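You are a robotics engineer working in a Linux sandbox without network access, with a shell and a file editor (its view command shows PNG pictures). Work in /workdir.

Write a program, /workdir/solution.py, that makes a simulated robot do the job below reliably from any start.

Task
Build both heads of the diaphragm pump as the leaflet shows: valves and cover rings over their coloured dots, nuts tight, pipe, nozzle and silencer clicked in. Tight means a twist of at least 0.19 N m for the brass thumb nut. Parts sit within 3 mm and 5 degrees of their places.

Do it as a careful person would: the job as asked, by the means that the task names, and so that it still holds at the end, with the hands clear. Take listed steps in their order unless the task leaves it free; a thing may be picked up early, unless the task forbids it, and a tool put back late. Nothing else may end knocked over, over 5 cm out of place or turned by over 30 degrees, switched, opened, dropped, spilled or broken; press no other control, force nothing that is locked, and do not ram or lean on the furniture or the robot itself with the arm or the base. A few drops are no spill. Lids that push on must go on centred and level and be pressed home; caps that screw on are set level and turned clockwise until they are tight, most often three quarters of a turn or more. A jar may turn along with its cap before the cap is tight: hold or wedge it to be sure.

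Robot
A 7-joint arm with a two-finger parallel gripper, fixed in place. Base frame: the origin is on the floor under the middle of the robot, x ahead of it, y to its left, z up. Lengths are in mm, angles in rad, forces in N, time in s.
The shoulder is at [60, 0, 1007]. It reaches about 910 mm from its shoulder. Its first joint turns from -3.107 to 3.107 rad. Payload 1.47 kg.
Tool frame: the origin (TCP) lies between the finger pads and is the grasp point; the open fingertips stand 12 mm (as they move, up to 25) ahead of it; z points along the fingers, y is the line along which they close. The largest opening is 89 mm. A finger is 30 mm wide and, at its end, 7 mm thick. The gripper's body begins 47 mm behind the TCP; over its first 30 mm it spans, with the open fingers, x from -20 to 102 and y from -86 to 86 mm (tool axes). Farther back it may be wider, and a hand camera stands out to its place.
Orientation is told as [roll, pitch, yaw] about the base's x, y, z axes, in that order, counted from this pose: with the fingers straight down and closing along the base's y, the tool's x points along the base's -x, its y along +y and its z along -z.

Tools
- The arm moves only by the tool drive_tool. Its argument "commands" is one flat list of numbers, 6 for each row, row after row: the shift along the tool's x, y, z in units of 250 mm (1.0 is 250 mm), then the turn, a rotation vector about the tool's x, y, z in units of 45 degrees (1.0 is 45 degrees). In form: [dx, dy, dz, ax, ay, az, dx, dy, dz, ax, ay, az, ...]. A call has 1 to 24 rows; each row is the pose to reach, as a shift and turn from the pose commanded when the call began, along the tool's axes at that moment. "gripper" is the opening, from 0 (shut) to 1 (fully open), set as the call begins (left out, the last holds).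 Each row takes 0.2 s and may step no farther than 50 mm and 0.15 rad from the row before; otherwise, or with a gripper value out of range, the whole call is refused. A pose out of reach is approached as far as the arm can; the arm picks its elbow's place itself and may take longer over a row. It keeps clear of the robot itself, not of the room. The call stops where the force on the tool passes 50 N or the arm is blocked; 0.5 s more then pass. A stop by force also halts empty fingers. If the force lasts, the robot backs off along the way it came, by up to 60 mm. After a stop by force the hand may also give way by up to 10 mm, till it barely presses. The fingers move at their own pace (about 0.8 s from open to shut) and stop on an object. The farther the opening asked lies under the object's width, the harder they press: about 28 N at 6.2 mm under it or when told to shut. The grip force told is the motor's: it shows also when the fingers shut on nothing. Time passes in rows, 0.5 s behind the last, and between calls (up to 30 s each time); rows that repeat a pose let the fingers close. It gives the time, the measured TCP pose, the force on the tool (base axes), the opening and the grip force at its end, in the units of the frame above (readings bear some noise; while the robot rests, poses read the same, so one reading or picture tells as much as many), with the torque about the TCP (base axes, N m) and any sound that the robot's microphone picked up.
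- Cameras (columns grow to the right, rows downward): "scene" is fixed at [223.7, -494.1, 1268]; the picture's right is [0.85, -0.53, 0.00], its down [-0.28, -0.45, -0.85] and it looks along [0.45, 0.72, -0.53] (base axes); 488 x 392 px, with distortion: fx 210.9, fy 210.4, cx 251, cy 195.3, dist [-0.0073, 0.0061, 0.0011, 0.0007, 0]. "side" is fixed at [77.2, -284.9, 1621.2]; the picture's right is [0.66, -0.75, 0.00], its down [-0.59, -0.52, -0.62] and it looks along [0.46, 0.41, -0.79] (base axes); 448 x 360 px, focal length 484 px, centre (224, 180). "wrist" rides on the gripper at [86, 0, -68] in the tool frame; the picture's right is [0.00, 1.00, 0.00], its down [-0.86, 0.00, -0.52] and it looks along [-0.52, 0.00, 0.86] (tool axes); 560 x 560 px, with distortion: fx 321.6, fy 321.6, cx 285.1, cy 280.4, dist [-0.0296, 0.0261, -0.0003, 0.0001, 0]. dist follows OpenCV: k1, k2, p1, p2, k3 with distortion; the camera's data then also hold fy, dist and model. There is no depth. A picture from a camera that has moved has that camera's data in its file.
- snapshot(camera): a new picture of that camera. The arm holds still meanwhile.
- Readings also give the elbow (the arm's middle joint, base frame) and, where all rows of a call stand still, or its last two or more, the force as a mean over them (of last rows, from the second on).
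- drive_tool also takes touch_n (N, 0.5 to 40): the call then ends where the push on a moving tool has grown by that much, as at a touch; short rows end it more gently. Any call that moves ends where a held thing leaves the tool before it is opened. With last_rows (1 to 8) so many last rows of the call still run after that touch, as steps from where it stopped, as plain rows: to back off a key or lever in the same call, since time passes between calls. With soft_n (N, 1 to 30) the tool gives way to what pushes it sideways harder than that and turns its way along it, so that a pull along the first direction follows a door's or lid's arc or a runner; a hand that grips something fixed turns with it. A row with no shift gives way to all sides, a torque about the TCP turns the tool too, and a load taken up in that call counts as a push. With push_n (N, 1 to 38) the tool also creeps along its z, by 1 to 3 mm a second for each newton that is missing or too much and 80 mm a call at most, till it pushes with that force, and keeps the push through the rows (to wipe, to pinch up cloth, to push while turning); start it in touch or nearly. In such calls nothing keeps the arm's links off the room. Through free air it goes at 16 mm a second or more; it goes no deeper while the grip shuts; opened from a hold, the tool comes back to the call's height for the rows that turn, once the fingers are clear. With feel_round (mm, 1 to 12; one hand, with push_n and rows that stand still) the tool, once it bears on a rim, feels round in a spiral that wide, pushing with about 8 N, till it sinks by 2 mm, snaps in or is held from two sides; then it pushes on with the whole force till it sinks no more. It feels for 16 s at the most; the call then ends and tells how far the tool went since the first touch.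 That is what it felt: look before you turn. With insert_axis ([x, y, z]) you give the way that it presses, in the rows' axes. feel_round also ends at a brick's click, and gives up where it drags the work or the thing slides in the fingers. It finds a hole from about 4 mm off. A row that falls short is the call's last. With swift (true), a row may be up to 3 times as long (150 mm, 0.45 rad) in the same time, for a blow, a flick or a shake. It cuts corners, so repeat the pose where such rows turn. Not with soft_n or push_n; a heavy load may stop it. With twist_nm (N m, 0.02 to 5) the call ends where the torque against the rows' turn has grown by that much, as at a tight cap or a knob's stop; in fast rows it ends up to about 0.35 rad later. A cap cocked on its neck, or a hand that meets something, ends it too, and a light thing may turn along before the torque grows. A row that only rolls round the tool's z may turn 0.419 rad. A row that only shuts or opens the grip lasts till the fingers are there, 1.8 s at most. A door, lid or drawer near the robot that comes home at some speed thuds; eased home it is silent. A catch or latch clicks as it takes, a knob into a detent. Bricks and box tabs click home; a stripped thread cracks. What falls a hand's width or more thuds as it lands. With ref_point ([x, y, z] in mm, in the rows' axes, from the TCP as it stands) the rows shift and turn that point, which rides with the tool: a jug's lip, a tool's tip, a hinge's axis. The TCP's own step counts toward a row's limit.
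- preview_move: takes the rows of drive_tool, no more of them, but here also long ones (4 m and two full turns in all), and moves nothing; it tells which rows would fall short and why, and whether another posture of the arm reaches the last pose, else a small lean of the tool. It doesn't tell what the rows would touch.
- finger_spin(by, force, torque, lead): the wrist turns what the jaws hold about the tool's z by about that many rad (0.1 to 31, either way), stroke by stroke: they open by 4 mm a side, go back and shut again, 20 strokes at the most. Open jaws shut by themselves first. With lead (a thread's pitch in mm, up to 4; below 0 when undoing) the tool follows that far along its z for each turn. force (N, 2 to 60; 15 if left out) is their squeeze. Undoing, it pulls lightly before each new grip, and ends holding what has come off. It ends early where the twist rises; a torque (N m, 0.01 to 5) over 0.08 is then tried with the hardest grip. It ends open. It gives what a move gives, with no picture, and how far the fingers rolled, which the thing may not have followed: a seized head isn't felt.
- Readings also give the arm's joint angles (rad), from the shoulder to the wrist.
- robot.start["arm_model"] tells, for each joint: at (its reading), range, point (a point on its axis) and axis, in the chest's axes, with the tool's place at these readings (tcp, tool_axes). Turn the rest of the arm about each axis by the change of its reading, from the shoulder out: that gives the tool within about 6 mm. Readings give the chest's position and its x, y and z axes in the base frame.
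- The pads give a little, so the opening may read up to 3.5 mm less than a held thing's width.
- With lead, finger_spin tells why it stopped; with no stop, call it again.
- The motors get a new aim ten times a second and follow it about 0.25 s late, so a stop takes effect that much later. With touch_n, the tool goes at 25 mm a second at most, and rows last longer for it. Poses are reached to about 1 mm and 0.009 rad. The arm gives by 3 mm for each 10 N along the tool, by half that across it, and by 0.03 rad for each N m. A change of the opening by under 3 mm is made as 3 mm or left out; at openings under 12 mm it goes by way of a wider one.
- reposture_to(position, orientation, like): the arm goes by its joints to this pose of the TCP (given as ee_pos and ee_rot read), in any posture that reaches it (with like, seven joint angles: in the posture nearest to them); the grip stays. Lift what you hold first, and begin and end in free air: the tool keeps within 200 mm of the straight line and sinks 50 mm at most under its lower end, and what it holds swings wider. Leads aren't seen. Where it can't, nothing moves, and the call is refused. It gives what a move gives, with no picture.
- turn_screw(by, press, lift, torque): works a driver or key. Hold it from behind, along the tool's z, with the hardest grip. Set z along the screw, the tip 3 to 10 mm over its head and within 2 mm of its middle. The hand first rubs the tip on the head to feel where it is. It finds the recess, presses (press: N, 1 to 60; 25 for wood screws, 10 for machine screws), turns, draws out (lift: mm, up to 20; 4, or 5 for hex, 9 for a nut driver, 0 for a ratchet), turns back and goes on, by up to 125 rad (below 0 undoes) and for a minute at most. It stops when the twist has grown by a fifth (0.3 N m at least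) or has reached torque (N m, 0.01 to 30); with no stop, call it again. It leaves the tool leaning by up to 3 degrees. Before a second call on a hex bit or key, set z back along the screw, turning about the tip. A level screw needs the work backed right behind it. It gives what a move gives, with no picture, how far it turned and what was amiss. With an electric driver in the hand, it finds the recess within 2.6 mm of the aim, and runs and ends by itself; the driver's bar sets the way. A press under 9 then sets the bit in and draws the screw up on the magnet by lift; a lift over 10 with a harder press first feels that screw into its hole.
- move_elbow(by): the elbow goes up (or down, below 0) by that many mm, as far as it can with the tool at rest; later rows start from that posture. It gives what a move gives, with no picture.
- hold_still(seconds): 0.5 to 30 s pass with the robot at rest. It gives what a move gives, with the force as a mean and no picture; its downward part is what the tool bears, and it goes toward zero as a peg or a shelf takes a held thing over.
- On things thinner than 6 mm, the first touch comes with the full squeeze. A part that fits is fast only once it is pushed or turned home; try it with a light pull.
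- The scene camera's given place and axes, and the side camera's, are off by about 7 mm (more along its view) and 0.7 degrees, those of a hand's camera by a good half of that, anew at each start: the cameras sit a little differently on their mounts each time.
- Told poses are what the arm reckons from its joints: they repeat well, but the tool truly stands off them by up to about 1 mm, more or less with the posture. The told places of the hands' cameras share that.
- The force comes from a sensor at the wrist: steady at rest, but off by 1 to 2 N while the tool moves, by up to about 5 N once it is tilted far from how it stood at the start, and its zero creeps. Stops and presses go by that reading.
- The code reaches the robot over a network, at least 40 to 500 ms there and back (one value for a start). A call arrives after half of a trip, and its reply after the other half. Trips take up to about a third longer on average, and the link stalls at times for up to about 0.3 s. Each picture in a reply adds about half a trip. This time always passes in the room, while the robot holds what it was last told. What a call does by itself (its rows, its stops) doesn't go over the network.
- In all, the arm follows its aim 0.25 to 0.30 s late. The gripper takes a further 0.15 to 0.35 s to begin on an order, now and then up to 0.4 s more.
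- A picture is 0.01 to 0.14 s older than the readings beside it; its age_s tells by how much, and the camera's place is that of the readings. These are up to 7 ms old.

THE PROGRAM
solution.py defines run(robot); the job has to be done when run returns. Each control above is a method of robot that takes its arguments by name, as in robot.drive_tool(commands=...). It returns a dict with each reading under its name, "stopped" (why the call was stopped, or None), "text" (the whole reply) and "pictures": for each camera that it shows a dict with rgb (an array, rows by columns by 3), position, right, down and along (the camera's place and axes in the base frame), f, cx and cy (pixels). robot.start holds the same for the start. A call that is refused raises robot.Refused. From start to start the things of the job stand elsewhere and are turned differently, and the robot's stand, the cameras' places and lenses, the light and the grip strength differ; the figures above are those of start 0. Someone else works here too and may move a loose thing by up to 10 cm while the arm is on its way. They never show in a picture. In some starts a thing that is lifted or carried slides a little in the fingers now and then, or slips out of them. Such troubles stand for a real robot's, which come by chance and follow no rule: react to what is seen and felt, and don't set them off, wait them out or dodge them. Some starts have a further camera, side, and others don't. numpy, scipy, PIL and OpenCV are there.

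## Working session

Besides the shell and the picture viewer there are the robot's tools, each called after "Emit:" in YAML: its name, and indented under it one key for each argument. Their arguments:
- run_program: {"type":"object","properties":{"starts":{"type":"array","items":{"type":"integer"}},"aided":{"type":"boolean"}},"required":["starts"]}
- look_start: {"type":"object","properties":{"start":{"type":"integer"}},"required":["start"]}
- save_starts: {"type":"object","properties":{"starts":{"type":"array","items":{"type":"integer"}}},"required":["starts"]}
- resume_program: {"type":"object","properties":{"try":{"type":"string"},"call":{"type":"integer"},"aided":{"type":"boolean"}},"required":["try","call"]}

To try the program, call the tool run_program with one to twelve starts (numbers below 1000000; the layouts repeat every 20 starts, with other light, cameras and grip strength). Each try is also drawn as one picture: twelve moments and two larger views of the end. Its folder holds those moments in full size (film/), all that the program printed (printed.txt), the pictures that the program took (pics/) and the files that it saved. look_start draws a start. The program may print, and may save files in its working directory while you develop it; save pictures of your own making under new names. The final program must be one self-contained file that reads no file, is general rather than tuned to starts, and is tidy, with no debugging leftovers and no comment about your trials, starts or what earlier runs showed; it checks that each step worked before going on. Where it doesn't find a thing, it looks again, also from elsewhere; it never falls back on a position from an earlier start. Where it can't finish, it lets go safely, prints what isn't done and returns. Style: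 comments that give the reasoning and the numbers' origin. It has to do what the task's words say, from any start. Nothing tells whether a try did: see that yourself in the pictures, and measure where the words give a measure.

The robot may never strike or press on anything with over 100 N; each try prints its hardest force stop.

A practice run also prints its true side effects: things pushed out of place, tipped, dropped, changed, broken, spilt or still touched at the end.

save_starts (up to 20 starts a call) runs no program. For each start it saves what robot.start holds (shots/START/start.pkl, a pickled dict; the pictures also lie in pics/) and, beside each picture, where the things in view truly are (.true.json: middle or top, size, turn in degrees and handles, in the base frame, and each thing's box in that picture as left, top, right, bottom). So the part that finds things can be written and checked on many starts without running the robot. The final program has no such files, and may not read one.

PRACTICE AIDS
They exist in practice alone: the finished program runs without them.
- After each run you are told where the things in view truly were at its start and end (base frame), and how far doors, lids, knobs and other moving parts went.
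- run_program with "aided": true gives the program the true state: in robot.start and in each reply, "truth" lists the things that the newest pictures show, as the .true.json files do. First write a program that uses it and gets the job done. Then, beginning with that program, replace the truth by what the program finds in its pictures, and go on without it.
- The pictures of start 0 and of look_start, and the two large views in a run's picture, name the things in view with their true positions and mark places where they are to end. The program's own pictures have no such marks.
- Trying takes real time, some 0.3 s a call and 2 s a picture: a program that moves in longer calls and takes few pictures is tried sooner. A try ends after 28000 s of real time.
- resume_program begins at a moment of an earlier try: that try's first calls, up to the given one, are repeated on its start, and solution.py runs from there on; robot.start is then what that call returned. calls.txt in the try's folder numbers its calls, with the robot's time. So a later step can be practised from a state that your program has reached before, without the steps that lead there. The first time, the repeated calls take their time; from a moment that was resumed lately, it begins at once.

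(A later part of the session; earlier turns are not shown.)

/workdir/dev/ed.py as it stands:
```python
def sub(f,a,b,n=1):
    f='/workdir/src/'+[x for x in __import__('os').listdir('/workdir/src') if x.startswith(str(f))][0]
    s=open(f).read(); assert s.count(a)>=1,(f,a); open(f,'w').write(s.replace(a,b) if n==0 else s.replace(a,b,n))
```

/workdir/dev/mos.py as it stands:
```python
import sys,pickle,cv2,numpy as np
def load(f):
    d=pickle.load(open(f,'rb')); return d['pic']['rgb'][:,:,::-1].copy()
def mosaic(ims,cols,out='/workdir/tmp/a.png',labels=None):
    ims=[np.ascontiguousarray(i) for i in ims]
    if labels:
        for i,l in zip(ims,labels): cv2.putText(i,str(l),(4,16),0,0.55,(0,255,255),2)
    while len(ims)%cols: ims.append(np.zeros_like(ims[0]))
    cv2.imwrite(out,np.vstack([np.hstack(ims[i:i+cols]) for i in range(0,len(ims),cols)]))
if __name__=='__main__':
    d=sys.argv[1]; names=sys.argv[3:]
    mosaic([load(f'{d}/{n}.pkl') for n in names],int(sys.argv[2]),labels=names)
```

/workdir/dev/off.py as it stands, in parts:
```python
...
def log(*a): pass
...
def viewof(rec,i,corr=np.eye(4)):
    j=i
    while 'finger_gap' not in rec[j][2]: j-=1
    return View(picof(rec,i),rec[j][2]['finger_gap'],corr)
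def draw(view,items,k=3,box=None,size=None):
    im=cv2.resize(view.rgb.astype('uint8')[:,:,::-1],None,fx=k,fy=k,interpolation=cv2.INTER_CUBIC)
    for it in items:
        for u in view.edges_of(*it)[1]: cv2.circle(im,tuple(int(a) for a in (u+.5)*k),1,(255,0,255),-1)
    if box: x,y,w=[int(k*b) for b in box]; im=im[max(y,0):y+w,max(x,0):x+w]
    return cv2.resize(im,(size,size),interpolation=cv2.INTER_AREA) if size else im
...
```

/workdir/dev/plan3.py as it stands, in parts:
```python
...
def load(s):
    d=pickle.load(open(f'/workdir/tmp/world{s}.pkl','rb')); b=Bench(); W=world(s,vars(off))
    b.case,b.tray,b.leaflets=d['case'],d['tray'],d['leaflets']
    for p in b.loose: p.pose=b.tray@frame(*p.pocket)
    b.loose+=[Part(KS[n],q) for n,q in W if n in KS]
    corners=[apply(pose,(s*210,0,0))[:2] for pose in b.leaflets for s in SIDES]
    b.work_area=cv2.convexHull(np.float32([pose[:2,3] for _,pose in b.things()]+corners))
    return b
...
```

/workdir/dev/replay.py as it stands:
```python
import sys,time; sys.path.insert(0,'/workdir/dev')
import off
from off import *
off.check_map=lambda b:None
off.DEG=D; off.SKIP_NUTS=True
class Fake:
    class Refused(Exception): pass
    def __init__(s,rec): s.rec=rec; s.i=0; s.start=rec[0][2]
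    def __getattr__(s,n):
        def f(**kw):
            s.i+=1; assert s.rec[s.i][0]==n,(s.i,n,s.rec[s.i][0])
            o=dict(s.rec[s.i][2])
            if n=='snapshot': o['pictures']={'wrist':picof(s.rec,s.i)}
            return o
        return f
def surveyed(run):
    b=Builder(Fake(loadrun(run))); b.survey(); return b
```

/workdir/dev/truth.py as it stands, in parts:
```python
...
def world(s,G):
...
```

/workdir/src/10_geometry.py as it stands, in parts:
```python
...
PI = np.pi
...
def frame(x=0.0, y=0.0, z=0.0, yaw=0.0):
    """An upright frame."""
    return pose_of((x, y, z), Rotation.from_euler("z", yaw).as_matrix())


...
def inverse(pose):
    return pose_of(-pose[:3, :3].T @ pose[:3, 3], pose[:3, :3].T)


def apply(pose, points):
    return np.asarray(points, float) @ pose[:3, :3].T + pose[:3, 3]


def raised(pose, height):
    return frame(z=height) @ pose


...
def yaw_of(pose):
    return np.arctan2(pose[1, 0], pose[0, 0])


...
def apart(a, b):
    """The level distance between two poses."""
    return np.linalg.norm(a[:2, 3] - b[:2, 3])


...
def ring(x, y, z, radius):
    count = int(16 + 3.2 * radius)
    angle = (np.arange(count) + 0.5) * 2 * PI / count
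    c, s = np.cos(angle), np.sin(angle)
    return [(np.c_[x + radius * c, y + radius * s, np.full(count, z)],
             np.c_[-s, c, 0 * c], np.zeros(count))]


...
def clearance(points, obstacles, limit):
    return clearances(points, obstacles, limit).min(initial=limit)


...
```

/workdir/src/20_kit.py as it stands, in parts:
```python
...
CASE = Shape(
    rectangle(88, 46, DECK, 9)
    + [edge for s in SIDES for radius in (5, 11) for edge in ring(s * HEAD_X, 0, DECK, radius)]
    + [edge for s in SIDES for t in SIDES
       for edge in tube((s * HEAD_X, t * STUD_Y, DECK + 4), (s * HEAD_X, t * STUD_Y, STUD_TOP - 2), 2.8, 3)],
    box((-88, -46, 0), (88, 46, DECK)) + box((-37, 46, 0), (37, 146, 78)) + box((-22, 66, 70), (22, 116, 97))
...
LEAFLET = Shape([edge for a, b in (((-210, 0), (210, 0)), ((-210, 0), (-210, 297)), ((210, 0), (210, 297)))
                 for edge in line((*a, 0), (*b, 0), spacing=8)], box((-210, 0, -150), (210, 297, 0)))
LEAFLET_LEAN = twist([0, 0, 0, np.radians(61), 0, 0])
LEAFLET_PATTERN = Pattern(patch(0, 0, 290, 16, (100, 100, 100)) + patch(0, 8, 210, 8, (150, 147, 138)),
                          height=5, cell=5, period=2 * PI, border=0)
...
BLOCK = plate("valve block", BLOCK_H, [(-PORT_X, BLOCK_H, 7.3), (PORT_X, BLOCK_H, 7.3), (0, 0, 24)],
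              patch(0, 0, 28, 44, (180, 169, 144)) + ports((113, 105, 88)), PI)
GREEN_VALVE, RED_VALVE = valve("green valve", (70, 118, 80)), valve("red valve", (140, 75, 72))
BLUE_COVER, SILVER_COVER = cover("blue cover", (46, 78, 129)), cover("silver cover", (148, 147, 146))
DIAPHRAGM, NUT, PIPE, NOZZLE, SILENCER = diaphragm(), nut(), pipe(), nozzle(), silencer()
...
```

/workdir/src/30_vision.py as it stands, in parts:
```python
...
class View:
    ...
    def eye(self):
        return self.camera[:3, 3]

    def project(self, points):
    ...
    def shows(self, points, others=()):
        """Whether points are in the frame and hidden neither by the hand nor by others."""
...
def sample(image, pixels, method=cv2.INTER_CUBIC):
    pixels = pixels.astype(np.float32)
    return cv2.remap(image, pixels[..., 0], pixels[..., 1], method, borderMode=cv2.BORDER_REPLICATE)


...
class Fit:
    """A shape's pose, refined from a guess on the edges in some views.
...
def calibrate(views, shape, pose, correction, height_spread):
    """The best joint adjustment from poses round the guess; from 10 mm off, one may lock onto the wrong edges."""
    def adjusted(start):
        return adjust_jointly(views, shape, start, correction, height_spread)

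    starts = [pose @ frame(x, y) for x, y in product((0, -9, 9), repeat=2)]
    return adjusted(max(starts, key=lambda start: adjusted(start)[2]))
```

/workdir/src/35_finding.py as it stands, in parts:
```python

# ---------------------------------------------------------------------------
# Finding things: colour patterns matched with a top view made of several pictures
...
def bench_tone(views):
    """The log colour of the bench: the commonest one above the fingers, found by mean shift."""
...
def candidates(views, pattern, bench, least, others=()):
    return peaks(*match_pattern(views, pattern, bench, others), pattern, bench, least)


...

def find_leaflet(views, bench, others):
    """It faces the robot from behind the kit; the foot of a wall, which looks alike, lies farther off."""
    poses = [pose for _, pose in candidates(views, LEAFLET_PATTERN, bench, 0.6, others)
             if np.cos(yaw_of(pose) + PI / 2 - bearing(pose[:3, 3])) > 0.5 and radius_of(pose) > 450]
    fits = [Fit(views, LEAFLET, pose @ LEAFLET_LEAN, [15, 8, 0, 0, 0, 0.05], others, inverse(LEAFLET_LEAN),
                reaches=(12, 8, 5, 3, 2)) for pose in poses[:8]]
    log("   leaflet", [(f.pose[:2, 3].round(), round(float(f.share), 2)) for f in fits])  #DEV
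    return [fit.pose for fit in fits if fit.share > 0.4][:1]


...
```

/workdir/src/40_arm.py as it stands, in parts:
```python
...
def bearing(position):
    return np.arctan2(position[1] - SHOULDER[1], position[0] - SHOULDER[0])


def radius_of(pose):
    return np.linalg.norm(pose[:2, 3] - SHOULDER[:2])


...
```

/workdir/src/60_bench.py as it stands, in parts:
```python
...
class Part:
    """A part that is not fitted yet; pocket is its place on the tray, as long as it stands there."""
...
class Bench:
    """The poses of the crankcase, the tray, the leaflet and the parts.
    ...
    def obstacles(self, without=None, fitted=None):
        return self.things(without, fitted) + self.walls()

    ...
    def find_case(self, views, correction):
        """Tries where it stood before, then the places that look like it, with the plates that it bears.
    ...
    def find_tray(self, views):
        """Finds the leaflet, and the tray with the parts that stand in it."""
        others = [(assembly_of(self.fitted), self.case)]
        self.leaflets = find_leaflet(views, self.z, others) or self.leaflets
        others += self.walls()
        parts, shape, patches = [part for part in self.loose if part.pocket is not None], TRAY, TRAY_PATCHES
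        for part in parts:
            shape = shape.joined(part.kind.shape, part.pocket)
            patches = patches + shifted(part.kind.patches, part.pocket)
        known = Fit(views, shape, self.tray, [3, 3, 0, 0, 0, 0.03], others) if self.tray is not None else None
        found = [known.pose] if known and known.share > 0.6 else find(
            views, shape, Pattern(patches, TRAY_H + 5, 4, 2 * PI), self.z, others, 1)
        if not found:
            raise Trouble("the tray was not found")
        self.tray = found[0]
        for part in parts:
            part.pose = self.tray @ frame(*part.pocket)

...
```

View /workdir/tmp/a.png

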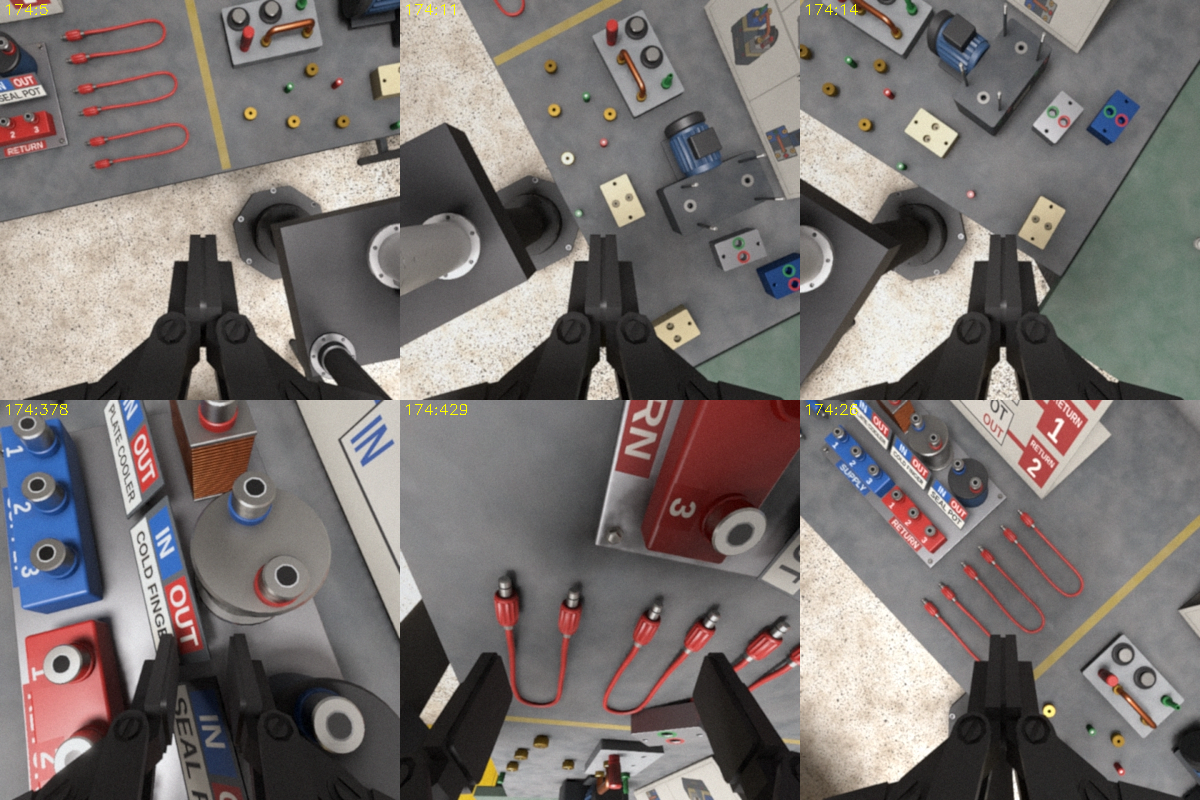

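```bash
cd /workdir; ls runs/026_start161/film runs/026_start161/*.jpg | tr '\n' ' '; grep leaflet runs/026_start161/log.txt | cut -c1-200; python3 - <<'EOF'
import cv2,glob,numpy as np
f=sorted(glob.glob('/workdir/runs/026_start161/film/*'))
ims=[cv2.resize(cv2.imread(x),(600,450)) for x in (f[8],f[10])]
j=sorted(glob.glob('/workdir/runs/026_start161/*trouble.jpg'))
b=[cv2.resize(cv2.imread(x),(600,600))[:450] for x in (j[0],j[4])]
cv2.imwrite('/workdir/tmp/a.png',np.vstack([np.hstack(ims),np.hstack(b)]))
EOF
```

```text
runs/026_start161/o0084_trouble.jpg runs/026_start161/o0088_trouble.jpg runs/026_start161/o0092_trouble.jpg runs/026_start161/o0096_trouble.jpg runs/026_start161/o0100_trouble.jpg runs/026_start161/o0104_trouble.jpg runs/026_start161/o0108_trouble.jpg  runs/026_start161/film: 00_0s.png 01_12s.png 02_30s.png 03_43s.png 04_63s.png 05_75s.png 06_92s.png 07_132s.png 08_156s.png 09_177s.png 10_210s.png 11_229s.png [54]    leaflet [(array([947., 293.]), 0.72), (array([ 617., -103.]), 0.69), (array([ 947., -219.]), 0.47)]
```

View /workdir/tmp/a.png

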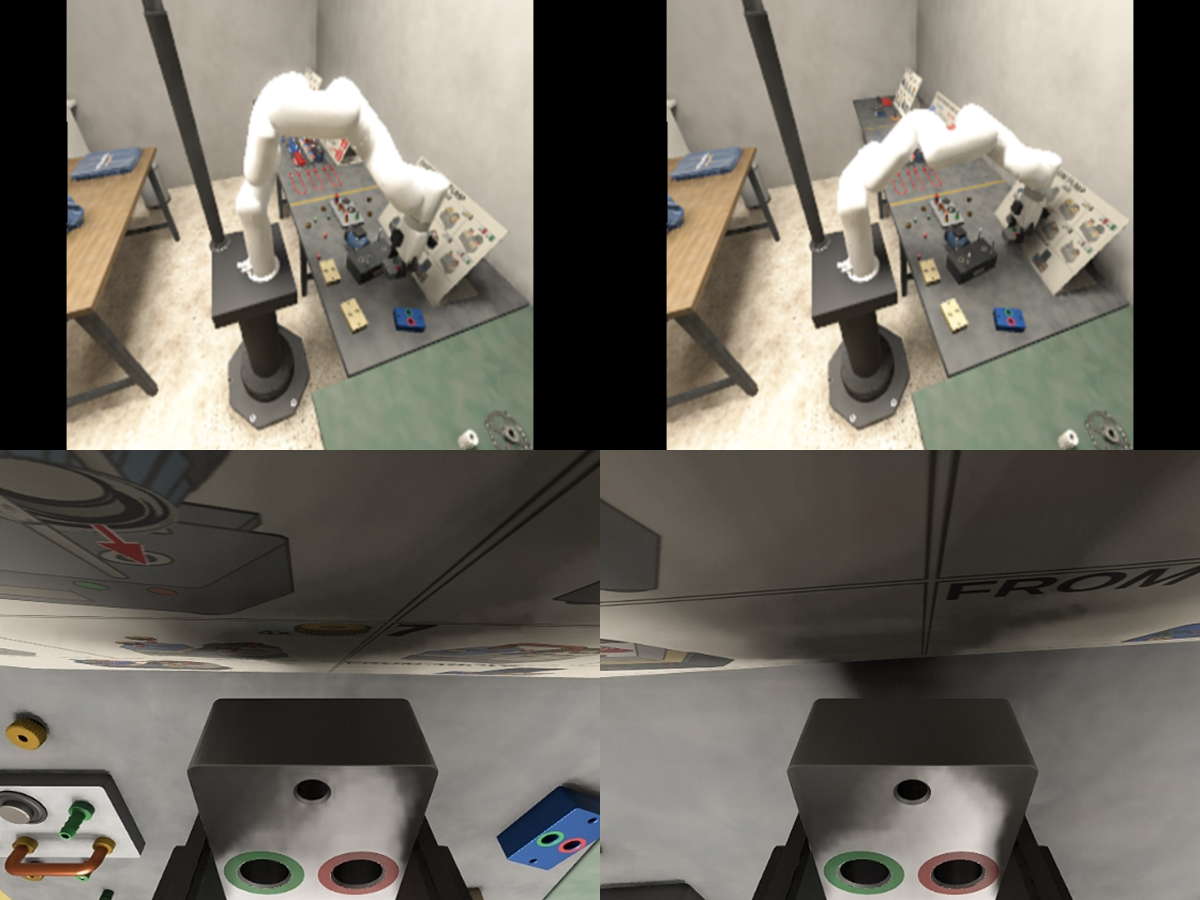

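```bash
cd /workdir; cat dev/truth.py | head -40; cat > dev/surv.py <<'EOF'
import sys; sys.path.insert(0,'/workdir/dev')
from replay import *
from truth import world
def head(d,n=70):
    out=[]; f=open(d,'rb')
    try:
        for _ in range(n): out.append(pickle.load(f))
    except EOFError: pass
    return out
def surveys():
    seen=set()
    for d in sorted(glob.glob('/workdir/runs/0*_start*/rec.pkl'),reverse=True):
        name=d.split('/')[-2]; s=int(name.split('start')[1]); n=int(name[:3])
        if s in seen or n in (23,24) or n<9: continue
        seen.add(s); yield name,s,d
def prepared(name,s,d):
    """survey views with calibrated cameras, bench z and case"""
    c=f'/workdir/tmp/sv_{name}.pkl'
    rec=head(d); idx=[i for i,r in enumerate(rec) if r[0]=='snapshot']
    if len(idx)<8: return None
    sv=[viewof(rec,i) for i in idx[:8]]
    if not os.path.exists(c):
        b=Bench(); corr=b.find_case(sv,np.eye(4)); z=720.
        if len(idx)>=13 and int(name[:3])>=16:
            co,case,share=calibrate([viewof(rec,i) for i in idx[8:13]],CASE,b.case,corr,20)
            if share>0.6: corr=co; z=case[2,3]; b.case=frame(*case[:3,3],yaw_of(case))
        pickle.dump((corr,z,b.case),open(c,'wb'))
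    corr,z,case=pickle.load(open(c,'rb')); b=Bench(); b.z,b.case=z,case
    for v in sv: v.camera=v.told@corr
    return b,sv
if __name__=='__main__':
    for name,s,d in list(surveys())[int(sys.argv[1])::2]:
        try: r=prepared(name,s,d)
        except Trouble as e: print(name,e); continue
        if not r: print(name,'short'); continue
        b,views=r; others=[(CASE,b.case)]
        poses=[(sc,pose) for sc,pose in candidates(views,LEAFLET_PATTERN,b.z,0.6,others) if np.cos(yaw_of(pose)+PI/2-bearing(pose[:3,3]))>0.5 and radius_of(pose)>450]
        fits=[(sc,Fit(views,LEAFLET,pose@LEAFLET_LEAN,[15,8,0,0,0,0.05],others,inverse(LEAFLET_LEAN),reaches=(12,8,5,3,2))) for sc,pose in poses[:8]]
        print(s%20,s,' '.join(f'{sc:.2f}/{f.share:.2f}@{apart(f.pose,b.case):.0f}' for sc,f in fits if f.share>0.3),flush=True)
EOF
(OMP_NUM_THREADS=1 timeout 560 python3 dev/surv.py 0 > tmp/c0.txt 2>&1 &  OMP_NUM_THREADS=1 timeout 560 python3 dev/surv.py 1 > tmp/c1.txt 2>&1; wait); cat tmp/c0.txt tmp/c1.txt | sort -n | cut -c1-110
```

```text
import json,glob,numpy as np
def truth(s):
    T={}
    for f in glob.glob(f'/workdir/shots/{s}/pics/*.true.json'):
        for t in json.load(open(f))['things']:
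            T[(t['name'],tuple(t['centre']))]=t
    return list(T.values())
def world(s,G):
    frame=G['frame']; out=[]
    for t in truth(s%20):
        n=t['name']; x,y,_=t['centre']; p=frame(x,y,720,np.radians(t['yaw']))
        if 'pump' in n: out.append(('case',p@frame(0,-50)))
        elif 'pipe' in n: out.append(('tray',p@frame(-21,27)))
        elif 'diaph' in n: continue
        else: out.append(({'cream':'block','blue':'blue','silver':'silver','green':'green','red':'red','brass':'nut'}[n.split()[0]],p))
    return out
0 100 0.75/0.44@230
0 120 0.81/0.58@226
0 160 0.79/0.61@226
1 121 0.75/0.72@146 0.74/0.66@610 0.70/0.45@490
1 141 0.80/0.53@148 0.79/0.39@648
1 161 0.76/0.72@624 0.75/0.69@147 0.64/0.47@490
1 41 0.80/0.63@146 0.78/0.63@621 0.67/0.42@487
1 61 0.76/0.67@597 0.75/0.60@146 0.61/0.32@152
2 102 0.79/0.52@223
2 162 0.82/0.66@223
3 103 0.71/0.69@219
3 123 0.68/0.66@219
3 163 0.70/0.49@220
4 124 0.79/0.69@197 0.62/0.32@198
4 144 0.77/0.72@197
4 164 0.81/0.67@197
5 105 0.71/0.61@222
5 165 0.69/0.60@222
6 166 0.81/0.59@180
6 66 0.83/0.52@180
7 107 0.82/0.49@191 0.63/0.35@214
7 167 0.80/0.49@191
8 108 0.79/0.68@268
8 148 0.80/0.66@267
009_start20 short
009_start21 short
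009_start22 short
009_start23 short
009_start24 short
009_start26 short
009_start27 short
009_start28 short
009_start29 short
9 129 0.74/0.63@128 0.71/0.63@529 0.67/0.51@585 0.64/0.39@504
9 49 0.78/0.66@127 0.70/0.69@548 0.68/0.49@581 0.64/0.56@496
9 69 0.75/0.59@581 0.70/0.50@521
010_start30 short
010_start31 short
010_start32 short
010_start33 short
010_start34 short
010_start35 short
010_start36 short
010_start37 short
010_start38 short
010_start39 short
10 170 0.81/0.59@216
011_start25 short
11 111 0.81/0.60@144
11 131 0.85/0.64@143
11 151 0.81/0.75@145
11 171 0.86/0.71@145
12 132 0.70/0.77@144 0.65/0.43@135 0.61/0.39@164
12 72 0.66/0.66@147 0.64/0.46@136
13 133 0.81/0.67@172
13 153 0.85/0.59@172
13 73 0.78/0.74@172
014_start1 short
14 174 0.84/0.59@201 0.60/0.68@903
15 175 0.79/0.73@222
16 136 0.83/0.71@271 0.63/0.50@250
16 56 0.83/0.77@268 0.65/0.50@247
16 76 0.79/0.73@268 0.63/0.52@316
18 58 0.85/0.81@209
18 78 0.81/0.83@210
19 119 0.78/0.78@231
021_start128 short
```

```bash
cd /workdir; cat > dev/leaf2.py <<'EOF'
import sys; sys.path.insert(0,'/workdir/dev')
from surv import *
S={s:(n,d) for n,s,d in surveys()}
ims=[]
for s in map(int,sys.argv[1:]):
    b,views=prepared(S[s][0],s,S[s][1]); others=[(CASE,b.case)]
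    poses=[(sc,pose) for sc,pose in candidates(views,LEAFLET_PATTERN,b.z,0.4,others) if np.cos(yaw_of(pose)+PI/2-bearing(pose[:3,3]))>0.5 and radius_of(pose)>450 and apart(pose,b.case)<400]
    fits=[(sc,pose,Fit(views,LEAFLET,pose@LEAFLET_LEAN,[15,8,0,0,0,0.05],others,inverse(LEAFLET_LEAN),reaches=(12,8,5,3,2))) for sc,pose in poses[:8]]
    for sc,p,f in fits: print(s,f'{sc:.2f}/{f.share:.2f}',p[:2,3],round(np.degrees(yaw_of(p))),f.pose[:2,3],round(np.degrees(yaw_of(f.pose))),f.count)
    for i in (1,4,5): ims.append(draw(views[i],[(LEAFLET,fits[0][2].pose,others)],k=1,size=400))
cv2.imwrite('/workdir/tmp/a.png',np.vstack([np.hstack(ims[i:i+3]) for i in range(0,len(ims),3)]))
EOF
python3 dev/leaf2.py 69 100
```

```text
69 0.69/0.23 [595. 175.] -86 [597.04 176.56] -85 545
69 0.59/0.27 [585. 290.] -84 [589.43 283.85] -86 518
69 0.54/0.16 [665. 125.] -106 [668.35 140.63] -108 459
69 0.52/0.25 [610.  -5.] -86 [612.49  -2.13] -85 550
69 0.51/0.17 [790. 120.] -76 [787.39 114.2 ] -77 317
69 0.49/0.16 [660. 290.] -106 [656.58 284.14] -106 460
69 0.47/0.15 [795. 170.] -84 [802.48 167.09] -85 292
69 0.47/0.13 [760. 205.] -53 [759.61 200.82] -54 354
100 0.75/0.44 [755. 150.] -88 [755.03 151.83] -89 331
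100 0.55/0.17 [860. 260.] -123 [857.26 264.8 ] -123 235
100 0.52/0.21 [900. 155.] -92 [900.14 142.1 ] -92 171
100 0.40/0.29 [750. 295.] -88 [750.52 289.11] -88 296
```

View /workdir/tmp/a.png

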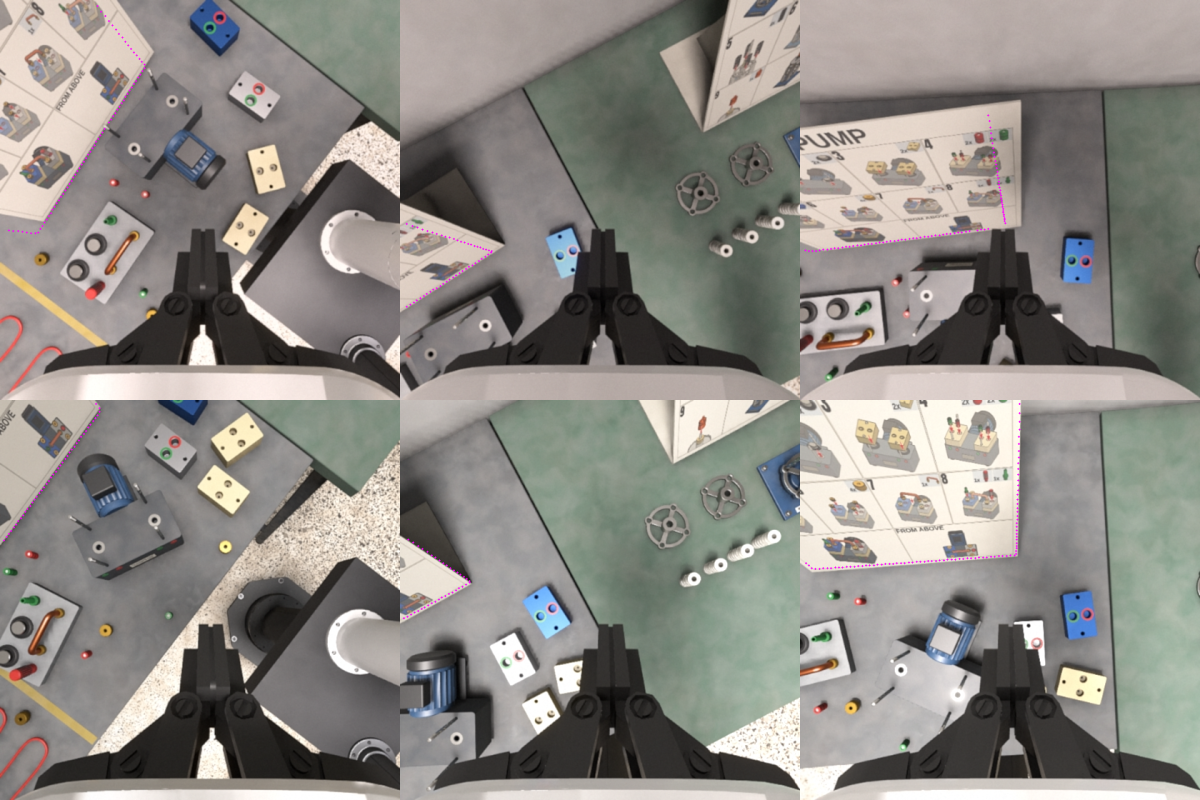

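```bash
cd /workdir; python3 - <<'EOF'
import sys; sys.path.insert(0,'dev')
from ed import sub
s=open('src/35_finding.py').read()
a=s.index('def find_leaflet'); b=s.index('# ------',a)
s=s[:a]+'''def find_leaflet(views, bench, others, case):
    """It faces the robot from close behind the crankcase; the foot of a wall, which looks alike, lies farther off.

    Its long margin tells little about where it lies along it, so the fit starts from several places.
    """
    poses = [pose for _, pose in candidates(views, LEAFLET_PATTERN, bench, 0.5, others)
             if np.cos(yaw_of(pose) + PI / 2 - bearing(pose[:3, 3])) > 0.5 and apart(pose, case) < 420]
    fits = [Fit(views, LEAFLET, pose @ frame(x) @ LEAFLET_LEAN, [15, 8, 0, 0, 0, 0.05], others, inverse(LEAFLET_LEAN),
                reaches=(12, 8, 5, 3, 2)) for pose in poses[:3] for x in (0, -25, 25, -50, 50)]
    log("   leaflet", [(f.pose[:2, 3].round(), round(float(f.share), 2)) for f in fits])  #DEV
    return [fit.pose for fit in sorted(fits, key=lambda fit: -fit.share)[:1] if fit.share > 0.35]


'''+s[b:]
open('src/35_finding.py','w').write(s)
sub(60,'find_leaflet(views, self.z, others)','find_leaflet(views, self.z, others, self.case)')
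EOF
cat > dev/surv2.py <<'EOF'
import sys; sys.path.insert(0,'/workdir/dev')
from surv import *
KS={'block':BLOCK,'blue':BLUE_COVER,'silver':SILVER_COVER,'green':GREEN_VALVE,'red':RED_VALVE,'nut':NUT}
rows=[]
for name,s,d in list(surveys())[int(sys.argv[1])::2]:
    if int(name[:3])<15: continue
    r=prepared(name,s,d)
    if not r: continue
    b,views=r; b.find_tray(views); W=world(s,vars(off))
    rows.append((s,'leaflet',b.leaflets,b.case,b.tray))
    for key in ('blue','silver','block','nut','green','red'):
        kind=KS[key]; others=b.obstacles(); true=[p for n,p in W if n==key]; got=0
        free=[(sc,p) for sc,p in candidates(views,kind.pattern,b.z,0.3,others) if radius_of(p)<900 and clearance(raised(p,5)[None,:3,3],others,5)==5]
        for sc,p in free[:16]:
            fit=Fit(views,kind.shape,p,[4,4,0,0,0,0.05 if kind.period else 0],others,reaches=(4,3,2,1.5))
            ok=min(apart(fit.pose,t) for t in true)<6
            pts=apply(fit.pose,ring(0,0,17,5.5)[0][0]); tone=bench_tone(views) if key in('green','red') else 0
            cols=[np.mean(np.log(sample(v.rgb,v.project(pts)[None],cv2.INTER_LINEAR)[0]+8),axis=0)-tone for v in views if v.shows(pts,others).all()]
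            rows.append((s,key,ok,float(sc),float(fit.share),fit.count,fit.pose[:2,3],min(apart(fit.pose,b.case),apart(fit.pose,b.tray)),np.median(cols,axis=0) if cols else np.zeros(3),len(cols)))
        b.loose+=[Part(kind,t) for t in true]
    pickle.dump(rows,open(f'/workdir/tmp/cands{sys.argv[1]}.pkl','wb'))
EOF
(OMP_NUM_THREADS=1 timeout 570 python3 dev/surv2.py 0 > tmp/c0.txt 2>&1 &  OMP_NUM_THREADS=1 timeout 570 python3 dev/surv2.py 1 > tmp/c1.txt 2>&1; wait); cat tmp/c0.txt tmp/c1.txt | tail; cat > dev/surv3.py <<'EOF'
import sys; sys.path.insert(0,'/workdir/dev')
from off import *
R=sum((pickle.load(open(f'/workdir/tmp/cands{i}.pkl','rb')) for i in (0,1)),[])
L=sorted((r[0]%20,r[0],r[2][0][:2,3].round().tolist() if r[2] else None) for r in R if r[1]=='leaflet')
print(len(L),' '.join(f'{a}:{c}' for a,b,c in L).replace('.0','').replace(', ',','))
for key in ('blue','silver','block','nut','green','red'):
    T=[r for r in R if r[1]==key and r[2]]; F=[r for r in R if r[1]==key and not r[2]]
    f=lambda r:f'{r[0]}:{r[3]:.2f}+{r[4]:.2f}@{r[7]:.0f}'
    print(key,len(T),'far',max(r[7] for r in T).round(),'weak true',[f(r) for r in sorted(T,key=lambda r:r[3]+r[4])[:6]])
    print('    false',[f(r) for r in sorted(F,key=lambda r:-r[3]-r[4])[:6]])
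    print('    near false',[f(r) for r in sorted(F,key=lambda r:-r[3]-r[4]) if r[7]<400][:6])
EOF
python3 dev/surv3.py
```

```text
26 0:[750,149] 1:[617,-100] 1:[616,-101] 1:[617,-103] 2:[694,-100] 3:[717,84] 3:[720,108] 4:[638,-4] 4:[639,-4] 4:[640,-4] 5:[751,158] 6:[768,-60] 7:[740,73] 8:[698,39] 9:[599,147] 10:[720,-5] 11:[785,-47] 11:[788,-47] 11:[788,-57] 12:[767,69] 13:[705,-10] 13:[706,-9] 14:[710,-23] 15:[768,-52] 16:[822,-40] 19:[768,3]
blue 26 far 341.0 weak true ['141:0.83+0.66@220', '163:0.83+0.67@260', '167:0.88+0.68@239', '160:0.89+0.69@303', '132:0.89+0.72@241', '174:0.88+0.73@227']
    false []
    near false []
silver 26 far 269.0 weak true ['141:0.72+0.63@117', '167:0.72+0.64@166', '131:0.75+0.68@130', '160:0.80+0.65@192', '163:0.77+0.70@167', '124:0.72+0.76@159']
    false ['161:0.58+0.63@211', '121:0.59+0.55@166', '124:0.52+0.61@275', '124:0.53+0.59@146', '119:0.55+0.56@145', '165:0.56+0.55@253']
    near false ['161:0.58+0.63@211', '121:0.59+0.55@166', '124:0.52+0.61@275', '124:0.53+0.59@146', '119:0.55+0.56@145', '165:0.56+0.55@253']
block 52 far 339.0 weak true ['131:0.85+0.42@180', '160:0.84+0.58@201', '124:0.85+0.57@276', '167:0.83+0.62@192', '141:0.87+0.59@167', '131:0.83+0.65@260']
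    false ['167:0.64+0.73@548', '151:0.62+0.74@694', '151:0.60+0.70@617', '162:0.58+0.72@578', '162:0.62+0.68@625', '171:0.61+0.67@697']
    near false ['151:0.57+0.69@370', '167:0.61+0.63@232', '148:0.55+0.68@395', '148:0.57+0.65@372', '171:0.53+0.69@372', '133:0.52+0.69@372']
nut 104 far 270.0 weak true ['131:0.87+0.62@155', '141:0.93+0.56@118', '160:0.90+0.60@180', '131:0.95+0.56@119', '167:0.94+0.58@123', '129:0.83+0.70@213']
    false ['162:0.57+0.57@386', '170:0.68+0.44@138', '165:0.56+0.54@396', '151:0.56+0.52@391', '171:0.57+0.51@394', '151:0.75+0.32@264']
    near false ['162:0.57+0.57@386', '170:0.68+0.44@138', '165:0.56+0.54@396', '151:0.56+0.52@391', '171:0.57+0.51@394', '151:0.75+0.32@264']
green 52 far 252.0 weak true ['174:0.61+0.58@252', '123:0.75+0.55@160', '160:0.83+0.51@163', '129:0.71+0.67@111', '131:0.80+0.60@147', '174:0.81+0.60@121']
    false ['153:0.86+0.49@532', '133:0.85+0.48@530', '174:0.85+0.47@556', '121:0.72+0.53@526', '162:0.64+0.57@498', '141:0.69+0.51@527']
    near false ['161:0.48+0.24@368', '141:0.48+0.23@365', '174:0.48+0.22@366', '171:0.47+0.23@366', '151:0.47+0.22@367', '119:0.48+0.20@400']
red 52 far 220.0 weak true ['131:0.80+0.47@137', '141:0.83+0.51@207', '131:0.86+0.53@180', '141:0.84+0.56@185', '132:0.85+0.56@123', '132:0.87+0.58@201']
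    false ['151:0.69+0.80@550', '153:0.86+0.62@564', '133:0.82+0.66@564', '119:0.68+0.78@594', '131:0.69+0.76@551', '170:0.77+0.67@483']
    near false ['141:0.73+0.39@399', '167:0.69+0.41@349', '144:0.70+0.41@346', '170:0.68+0.43@352', '144:0.70+0.41@378', '148:0.70+0.40@315']
```

```bash
cd /workdir; cat > dev/stat.py <<'EOF'
import re,glob,sys,collections,numpy as np
H=collections.defaultdict(list); S=collections.defaultdict(list)
for d in sorted(sum((glob.glob('/workdir/runs/'+a) for a in sys.argv[1:]),[])):
    last=None; s=d.split('start')[1]
    for l in list(open(d+'/log.txt'))+['[0] PART end']:
        m=re.match(r'\[(\d+)\]\s+(.*)',l.rstrip())
        if not m: continue
        t=m[2]; v=[float(x) for x in re.findall(r'-?\d+\.?\d*(?:e-?\d+)?',t)]
        if t.startswith('SEATED'): k=t[7:t.index('[')].split()[-1]; last=(k,v[2]); S['seated '+k].append((v[3],s))
        elif t.startswith(('PART','ASIDE')) and last: H[last[0]].append((last[1],s)); last=None
        elif t.startswith('seen'): S['seen '+t[5:t.index('[')].split()[-1]].append((v[6],s))
        elif t.startswith('pump'): S['pump'].append((v[6],s))
        elif t.startswith('in hand'): S['in hand'].append((v[6],s))
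f=lambda a:' '.join(f'{x:.2f}({s})' for x,s in a)
for k,a in H.items(): a.sort(); print('height',k,len(a),f(a[:3]),'..',f(a[-3:]))
for k,a in sorted(S.items()): a.sort(); print('share',k,len(a),f(a[:5]))
EOF
python3 dev/stat.py '026_*' '022_start1[234][689]'; python3 dev/sum.py '026_*' | grep "RETRY\|FELT\|TROUBLE\|==" | grep -v "no green\|move was" | cut -c1-200 | head -70
```

```text
height diaphragm 28 -0.56(170) -0.46(162) -0.42(167) .. 0.56(171) 0.74(136) 0.76(174)
height block 28 -0.97(129) -0.93(170) -0.88(136) .. 0.66(174) 0.71(171) 0.99(136)
height valve 55 -0.23(166) -0.17(164) -0.08(163) .. 1.43(170) 1.43(170) 1.84(148)
height cover 26 -1.15(162) -1.04(170) -0.80(163) .. 0.63(170) 0.66(165) 0.89(136)
height nut 52 -0.55(162) -0.52(171) -0.48(162) .. 0.47(167) 0.61(136) 0.70(136)
height pipe 13 -0.18(129) -0.17(148) 0.61(136) .. 2.24(165) 2.34(160) 2.77(171)
height nozzle 13 -0.66(148) -0.62(171) -0.45(166) .. 1.54(160) 1.55(162) 2.74(164)
height silencer 13 -1.51(136) -1.14(167) -0.99(166) .. -0.18(170) -0.15(164) 0.40(175)
share in hand 256 0.48(136) 0.55(129) 0.56(129) 0.57(129) 0.59(136)
share pump 533 0.53(136) 0.53(166) 0.54(166) 0.55(136) 0.57(163)
share seated block 28 0.78(174) 0.80(174) 0.80(129) 0.82(129) 0.83(167)
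share seated cover 26 0.80(160) 0.86(162) 0.87(171) 0.87(164) 0.87(175)
share seated diaphragm 28 0.79(174) 0.80(174) 0.85(136) 0.88(167) 0.88(170)
share seated nozzle 17 0.62(162) 0.68(162) 0.71(162) 0.80(165) 0.81(164)
share seated nut 104 0.73(129) 0.80(167) 0.81(162) 0.82(163) 0.82(162)
share seated pipe 26 0.69(129) 0.70(129) 0.75(160) 0.77(175) 0.78(160)
share seated silencer 21 0.76(129) 0.76(129) 0.79(160) 0.81(136) 0.81(162)
share seated valve 55 0.68(164) 0.73(174) 0.74(129) 0.75(129) 0.75(163)
share seen block 31 0.02(175) 0.76(136) 0.81(174) 0.84(129) 0.86(174)
share seen cover 37 0.04(129) 0.75(174) 0.76(136) 0.78(160) 0.79(129)
share seen diaphragm 28 0.85(174) 0.87(174) 0.89(136) 0.90(160) 0.90(129)
share seen nozzle 19 0.64(165) 0.70(165) 0.78(165) 0.82(165) 0.89(162)
share seen nut 63 0.70(129) 0.71(164) 0.71(160) 0.72(129) 0.73(175)
share seen pipe 13 0.69(165) 0.69(129) 0.70(164) 0.71(175) 0.71(160)
share seen silencer 13 0.86(129) 0.89(175) 0.90(160) 0.91(171) 0.91(162)
share seen valve 60 0.02(160) 0.39(174) 0.59(160) 0.74(175) 0.75(174)
== 026_start160
[130] valve block  s1.0 z+0.5 h(-0.0,0.0,-0.1°,0.7) e(0.7,0.0,60.5) FELT(-0.2,-0.3,0.0) =-0.6/0.8
[199] red valve  s0.9 z+0.8 h(-0.0,0.0,-0.0°,0.9) e(0.2,0.1,8.0) FELT(-1.3,0.2,0.1) =1.4/0.9
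[237] green valve  s0.9 z+0.9 h(-0.0,-0.1,-0.0°,0.9) e(-0.1,-0.3,8.1) FELT(-1.8,-0.8,1.1) =1.3/0.8
[274] red valve  s0.9 z+0.6 h(0.0,-0.1,0.0°,0.9) e(0.3,-0.3,7.5) FELT(-0.6,-0.9,0.1) =0.4/0.8
   [320] TROUBLE the green valve is no longer where it was seen
[465] silver cover  s0.8 z+1.2 h(0.0,0.0,0.2°,0.8) e(0.2,-0.2,35.8) FELT(-0.6,-0.3,-1.8) =-0.8/0.8
[503] blue cover  s0.8 z+1.0 h(-0.0,0.1,0.0°,0.8) e(-0.1,-0.3,34.4) l7.9 FELT(-1.5,0.6,-1.9) =-0.2/1.0
[723] thumb nut  s0.8 z+0.5 h(-0.0,-0.0,-0.0°,0.7) e(0.1,0.1,7.9) FELT(-0.3,-0.1,4.4) =5.8/0.9 spin875 spin873 spin872T =-0.3/0.9
[770] pipe  s0.7 z+1.0 h(0.0,0.2,0.0°,0.7) e(0.4,-0.3,10.8) FELT(-1.6,-1.0,2.7) p(-1.5,17N) =3.0/0.8 pSNAP(-1.1,27N) =2.3/0.8
[847] nozzle  s0.9 z+0.6 h(-0.0,-0.0,-0.0°,0.8) e(-0.1,-0.5,10.8) FELT(-1.8,-1.1,4.6) pSNAP(-4.9,12N) =1.5/0.8
[899] silencer  s0.9 z+0.3 h(0.0,-0.0,0.0°,0.7) e(0.0,0.8,11.6) FELT(-0.4,-0.0,1.2) pSNAP(-0.9,13N) =-0.7/0.8
== 026_start161
== 026_start162
[239] red valve  s0.9 z-0.1 h(0.0,-0.0,0.0°,0.9) e(-0.4,-0.1,7.5) FELT(-1.7,-0.4,0.3) =1.2/0.8
[604] thumb nut  s0.8 z-0.6 h(-0.0,0.0,-0.0°,0.8) e(0.0,-0.1,7.5) FELT(-1.1,0.1,4.8) =5.6/0.9 spin874 spin872 spin872T =-0.6/0.9
[728] nozzle  s0.9 z+0.1 h(0.0,0.1,0.0°,0.8) e(0.2,0.2,10.9) FELT(0.2,-1.6,5.3) pSNAP(-5.6,16N) =3.2/0.9
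   [783] TROUBLE the nozzle is not home
   [858] TROUBLE the nozzle is not home
== 026_start163
[223] green valve  s0.9 z+0.7 h(-0.0,0.0,-0.0°,0.9) e(0.0,0.2,7.7) FELT(-1.5,-1.4,0.9) =1.3/0.8
[260] green valve  s0.8 z+0.3 h(-0.0,-0.0,0.0°,1.0) e(-0.1,-0.1,7.7) FELT(-1.3,-0.1,-0.1) =1.1/0.8
[520] thumb nut  s0.8 z-0.2 h(-0.0,0.0,0.0°,0.7) e(-0.2,0.2,8.0) FELT(-0.7,-0.4,4.6) =5.7/0.9 spin873 spin869 spin868T =-0.1/0.9
== 026_start164
[346] green valve  s0.8 z+0.2 h(-0.0,1.6,0.0°,0.8) e(0.2,-0.1,8.0) FELT(-0.9,-0.1,0.9) =-0.2/0.7
[613] thumb nut  s0.8 z-0.5 h(0.0,-0.1,-0.0°,0.7) e(0.0,-0.3,7.9) FELT(-0.7,-0.7,5.3) =5.9/0.9 spin875 spin873 spin872T =0.1/1.0
[662] thumb nut  s0.8 z+0.3 h(-0.0,-0.2,-0.0°,0.8) e(-0.3,0.1,8.7) FELT(-0.4,-1.4,6.3) =6.2/0.9 spin875 spin873 spin872T =-0.0/0.9
[775] nozzle  s0.9 z-0.2 h(-0.0,-0.1,-0.0°,0.8) e(-0.1,-0.2,11.4) FELT(0.8,-2.5,5.4) pSNAP(-5.3,18N) =2.7/0.8
[831] silencer  s0.9 z-0.3 h(-0.0,-0.1,-0.0°,0.6) e(-0.1,-0.3,10.6) FELT(-1.1,-0.1,1.2) p(-0.3,16N) =0.9/0.9 pSNAP(-1.3,22N) =-0.1/0.9
== 026_start165
[198] red valve  s0.9 z+0.0 h(0.0,0.1,0.0°,0.9) e(-0.6,-0.0,7.4) FELT(-1.6,-0.3,-0.6) =0.9/0.8
[663] pipe  s0.7 z+1.1 h(0.0,0.1,0.0°,0.8) e(-0.4,0.0,11.8) FELT(0.3,-0.4,2.0) p(-0.3,16N) =2.4/0.8 pSNAP(-1.8,18N) =2.2/0.9
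   [754] TROUBLE the part slipped out of the fingers
   [1015] TROUBLE the part slipped out of the fingers
[1240] nozzle  s0.9 z+1.0 h(0.0,3.0,-0.0°,0.8) e(0.3,-0.7,10.1) l9.6 FELT(-1.7,-0.6,5.2) pSNAP(-6.1,20N) =0.3/0.8
== 026_start166
[241] red valve  s0.9 z+0.2 h(-0.0,0.1,0.0°,0.9) e(0.1,0.4,7.3) FELT(-0.8,0.8,-0.2) =0.3/0.8
[314] green valve  s0.9 z-0.4 h(0.0,-0.1,0.0°,0.9) e(-0.1,-0.2,6.8) FELT(-2.5,0.1,-0.2) =-0.2/0.8
[350] red valve  s0.8 z+0.4 h(-0.0,-0.1,0.0°,0.9) e(0.2,-0.3,7.1) l6.5 FELT(-1.9,0.1,-0.9) =0.1/0.9
[570] thumb nut  s0.8 z+0.5 h(-0.0,0.0,0.0°,0.7) e(0.1,0.0,8.2) FELT(0.3,-0.2,4.5) =5.3/0.9 spin874 spin872 spin871T =-0.4/1.0
[746] nozzle  s1.0 z+0.3 h(-0.0,-0.0,-0.0°,0.7) e(-0.4,0.6,10.0) FELT(0.1,-0.2,4.6) pSNAP(-6.1,21N) =-0.4/1.0
[806] silencer  s0.9 z+0.2 h(-0.0,-0.1,-0.0°,0.7) e(0.4,0.0,10.9) l10.1 FELT(-2.4,-0.1,1.5) p(-1.0,16N) =0.5/0.9 pSNAP(-0.6,18N) =-1.0/0.9
== 026_start167
[130] valve block  s0.9 z+0.3 h(-0.0,0.1,0.0°,0.8) e(0.0,-0.2,59.4) FELT(-0.8,-0.6,-0.1) =-0.7/0.8
[166] valve block  s1.0 z+0.3 h(-0.0,0.1,-0.0°,0.8) e(-0.1,0.2,59.2) FELT(-0.0,-0.3,-1.1) =-0.0/0.8
[280] green valve  s0.9 z+1.1 h(-0.0,0.0,0.0°,0.9) e(0.0,0.0,7.6) FELT(-1.2,0.2,0.5) =0.8/0.8
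[351] red valve  s0.8 z+1.2 h(-0.0,0.0,0.0°,0.9) e(0.2,0.6,8.4) FELT(-0.6,0.4,0.9) =0.4/0.8
[513] thumb nut  s0.7 z-0.0 h(0.0,0.0,0.0°,0.8) e(-0.3,-0.0,7.6) FELT(-0.0,-0.1,4.0) =5.6/0.9 spin873 spin870 spin870T =-0.3/0.9
[555] thumb nut  s0.9 z-0.0 h(-0.0,0.1,0.0°,0.8) e(-0.4,-0.0,7.7) FELT(-1.4,-0.3,4.9) =6.4/0.8 spin874 spin872 spin872T =0.5/0.9
[604] thumb nut  s0.9 z+0.6 h(-0.0,-0.1,0.0°,0.8) e(-0.4,0.0,7.7) FELT(-1.2,0.5,5.5) =6.1/0.9 spin875 spin872 spin872T =0.1/0.9
[651] thumb nut  s0.8 z-0.2 h(-0.0,-0.0,0.0°,0.8) e(0.1,0.3,7.8) FELT(-0.5,-0.1,5.2) =6.2/0.9 spin875 spin872 spin872T =0.1/0.9
[767] nozzle  s0.9 z+0.8 h(-0.0,0.0,-0.0°,0.8) e(-0.0,-0.1,11.2) FELT(-1.4,-0.1,5.2) pSNAP(-5.4,19N) =0.8/0.9
[824] silencer  s1.0 z+0.2 h(-0.0,0.0,0.0°,0.7) e(0.3,-0.4,10.1) l9.9 FELT(-1.7,-1.0,0.4) pSNAP(-1.4,11N) =-1.1/0.9
== 026_start170
[235] green valve  s0.8 z+0.6 h(0.0,0.0,0.0°,0.9) e(-0.1,-0.5,8.2) FELT(-3.4,-1.4,1.3) =1.4/0.8
[266] red valve  s0.8 z+0.5 h(0.0,-0.1,0.0°,0.9) e(-0.1,0.2,7.9) FELT(-1.1,0.3,0.2) =1.4/0.8
[301] green valve  s0.9 z+0.5 h(-0.0,0.1,0.0°,0.9) e(0.5,0.3,7.6) FELT(-0.3,0.3,0.2) =0.2/0.8
[538] thumb nut  s0.8 z+0.1 h(-0.0,-0.1,0.0°,0.8) e(-0.2,0.1,7.6) FELT(-0.9,0.2,5.2) =5.6/0.9 spin873 spin871 spin870T =-0.4/0.9
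== 026_start171
[364] green valve  s0.9 z+0.1 h(0.0,-0.1,0.0°,0.9) e(-0.1,0.1,7.0) FELT(-3.3,-0.5,0.3) =0.9/0.9
   [415] TROUBLE the fingers met something on their way to the silver cover
[695] thumb nut  s0.8 z-0.1 h(-0.0,-0.0,0.0°,0.7) e(-0.2,-0.3,8.2) FELT(-0.1,-0.2,4.9) =5.7/0.9 spin874 spin874 spin873T =0.0/0.9
[825] nozzle  s0.9 z-0.1 h(-0.0,-0.1,-0.0°,0.8) e(0.2,0.0,10.2) FELT(-0.5,0.1,4.8) pSNAP(-6.2,15N) =-0.6/1.0
== 026_start174
   [380] TROUBLE the green valve is no longer where it was seen
== 026_start175
   [181] TROUBLE the valve block is no longer where it was seen
[288] red valve  s0.9 z+0.7 h(-0.0,-0.0,-0.0°,0.9) e(-0.2,-0.1,7.9) FELT(-1.6,0.1,0.4) =0.4/0.9
[528] thumb nut  s0.8 z+0.1 h(-0.0,0.0,-0.0°,0.8) e(0.1,0.2,7.9) FELT(0.4,-0.0,4.3) =5.9/1.0 spin874 spin871 spin870T =0.1/1.0
[571] thumb nut  s0.8 z+0.3 h(-0.0,-0.1,0.0°,0.7) e(0.2,0.1,8.2) FELT(-0.7,0.1,5.5) =5.4/0.9 spin873 spin869 spin869T =-0.5/0.9
```

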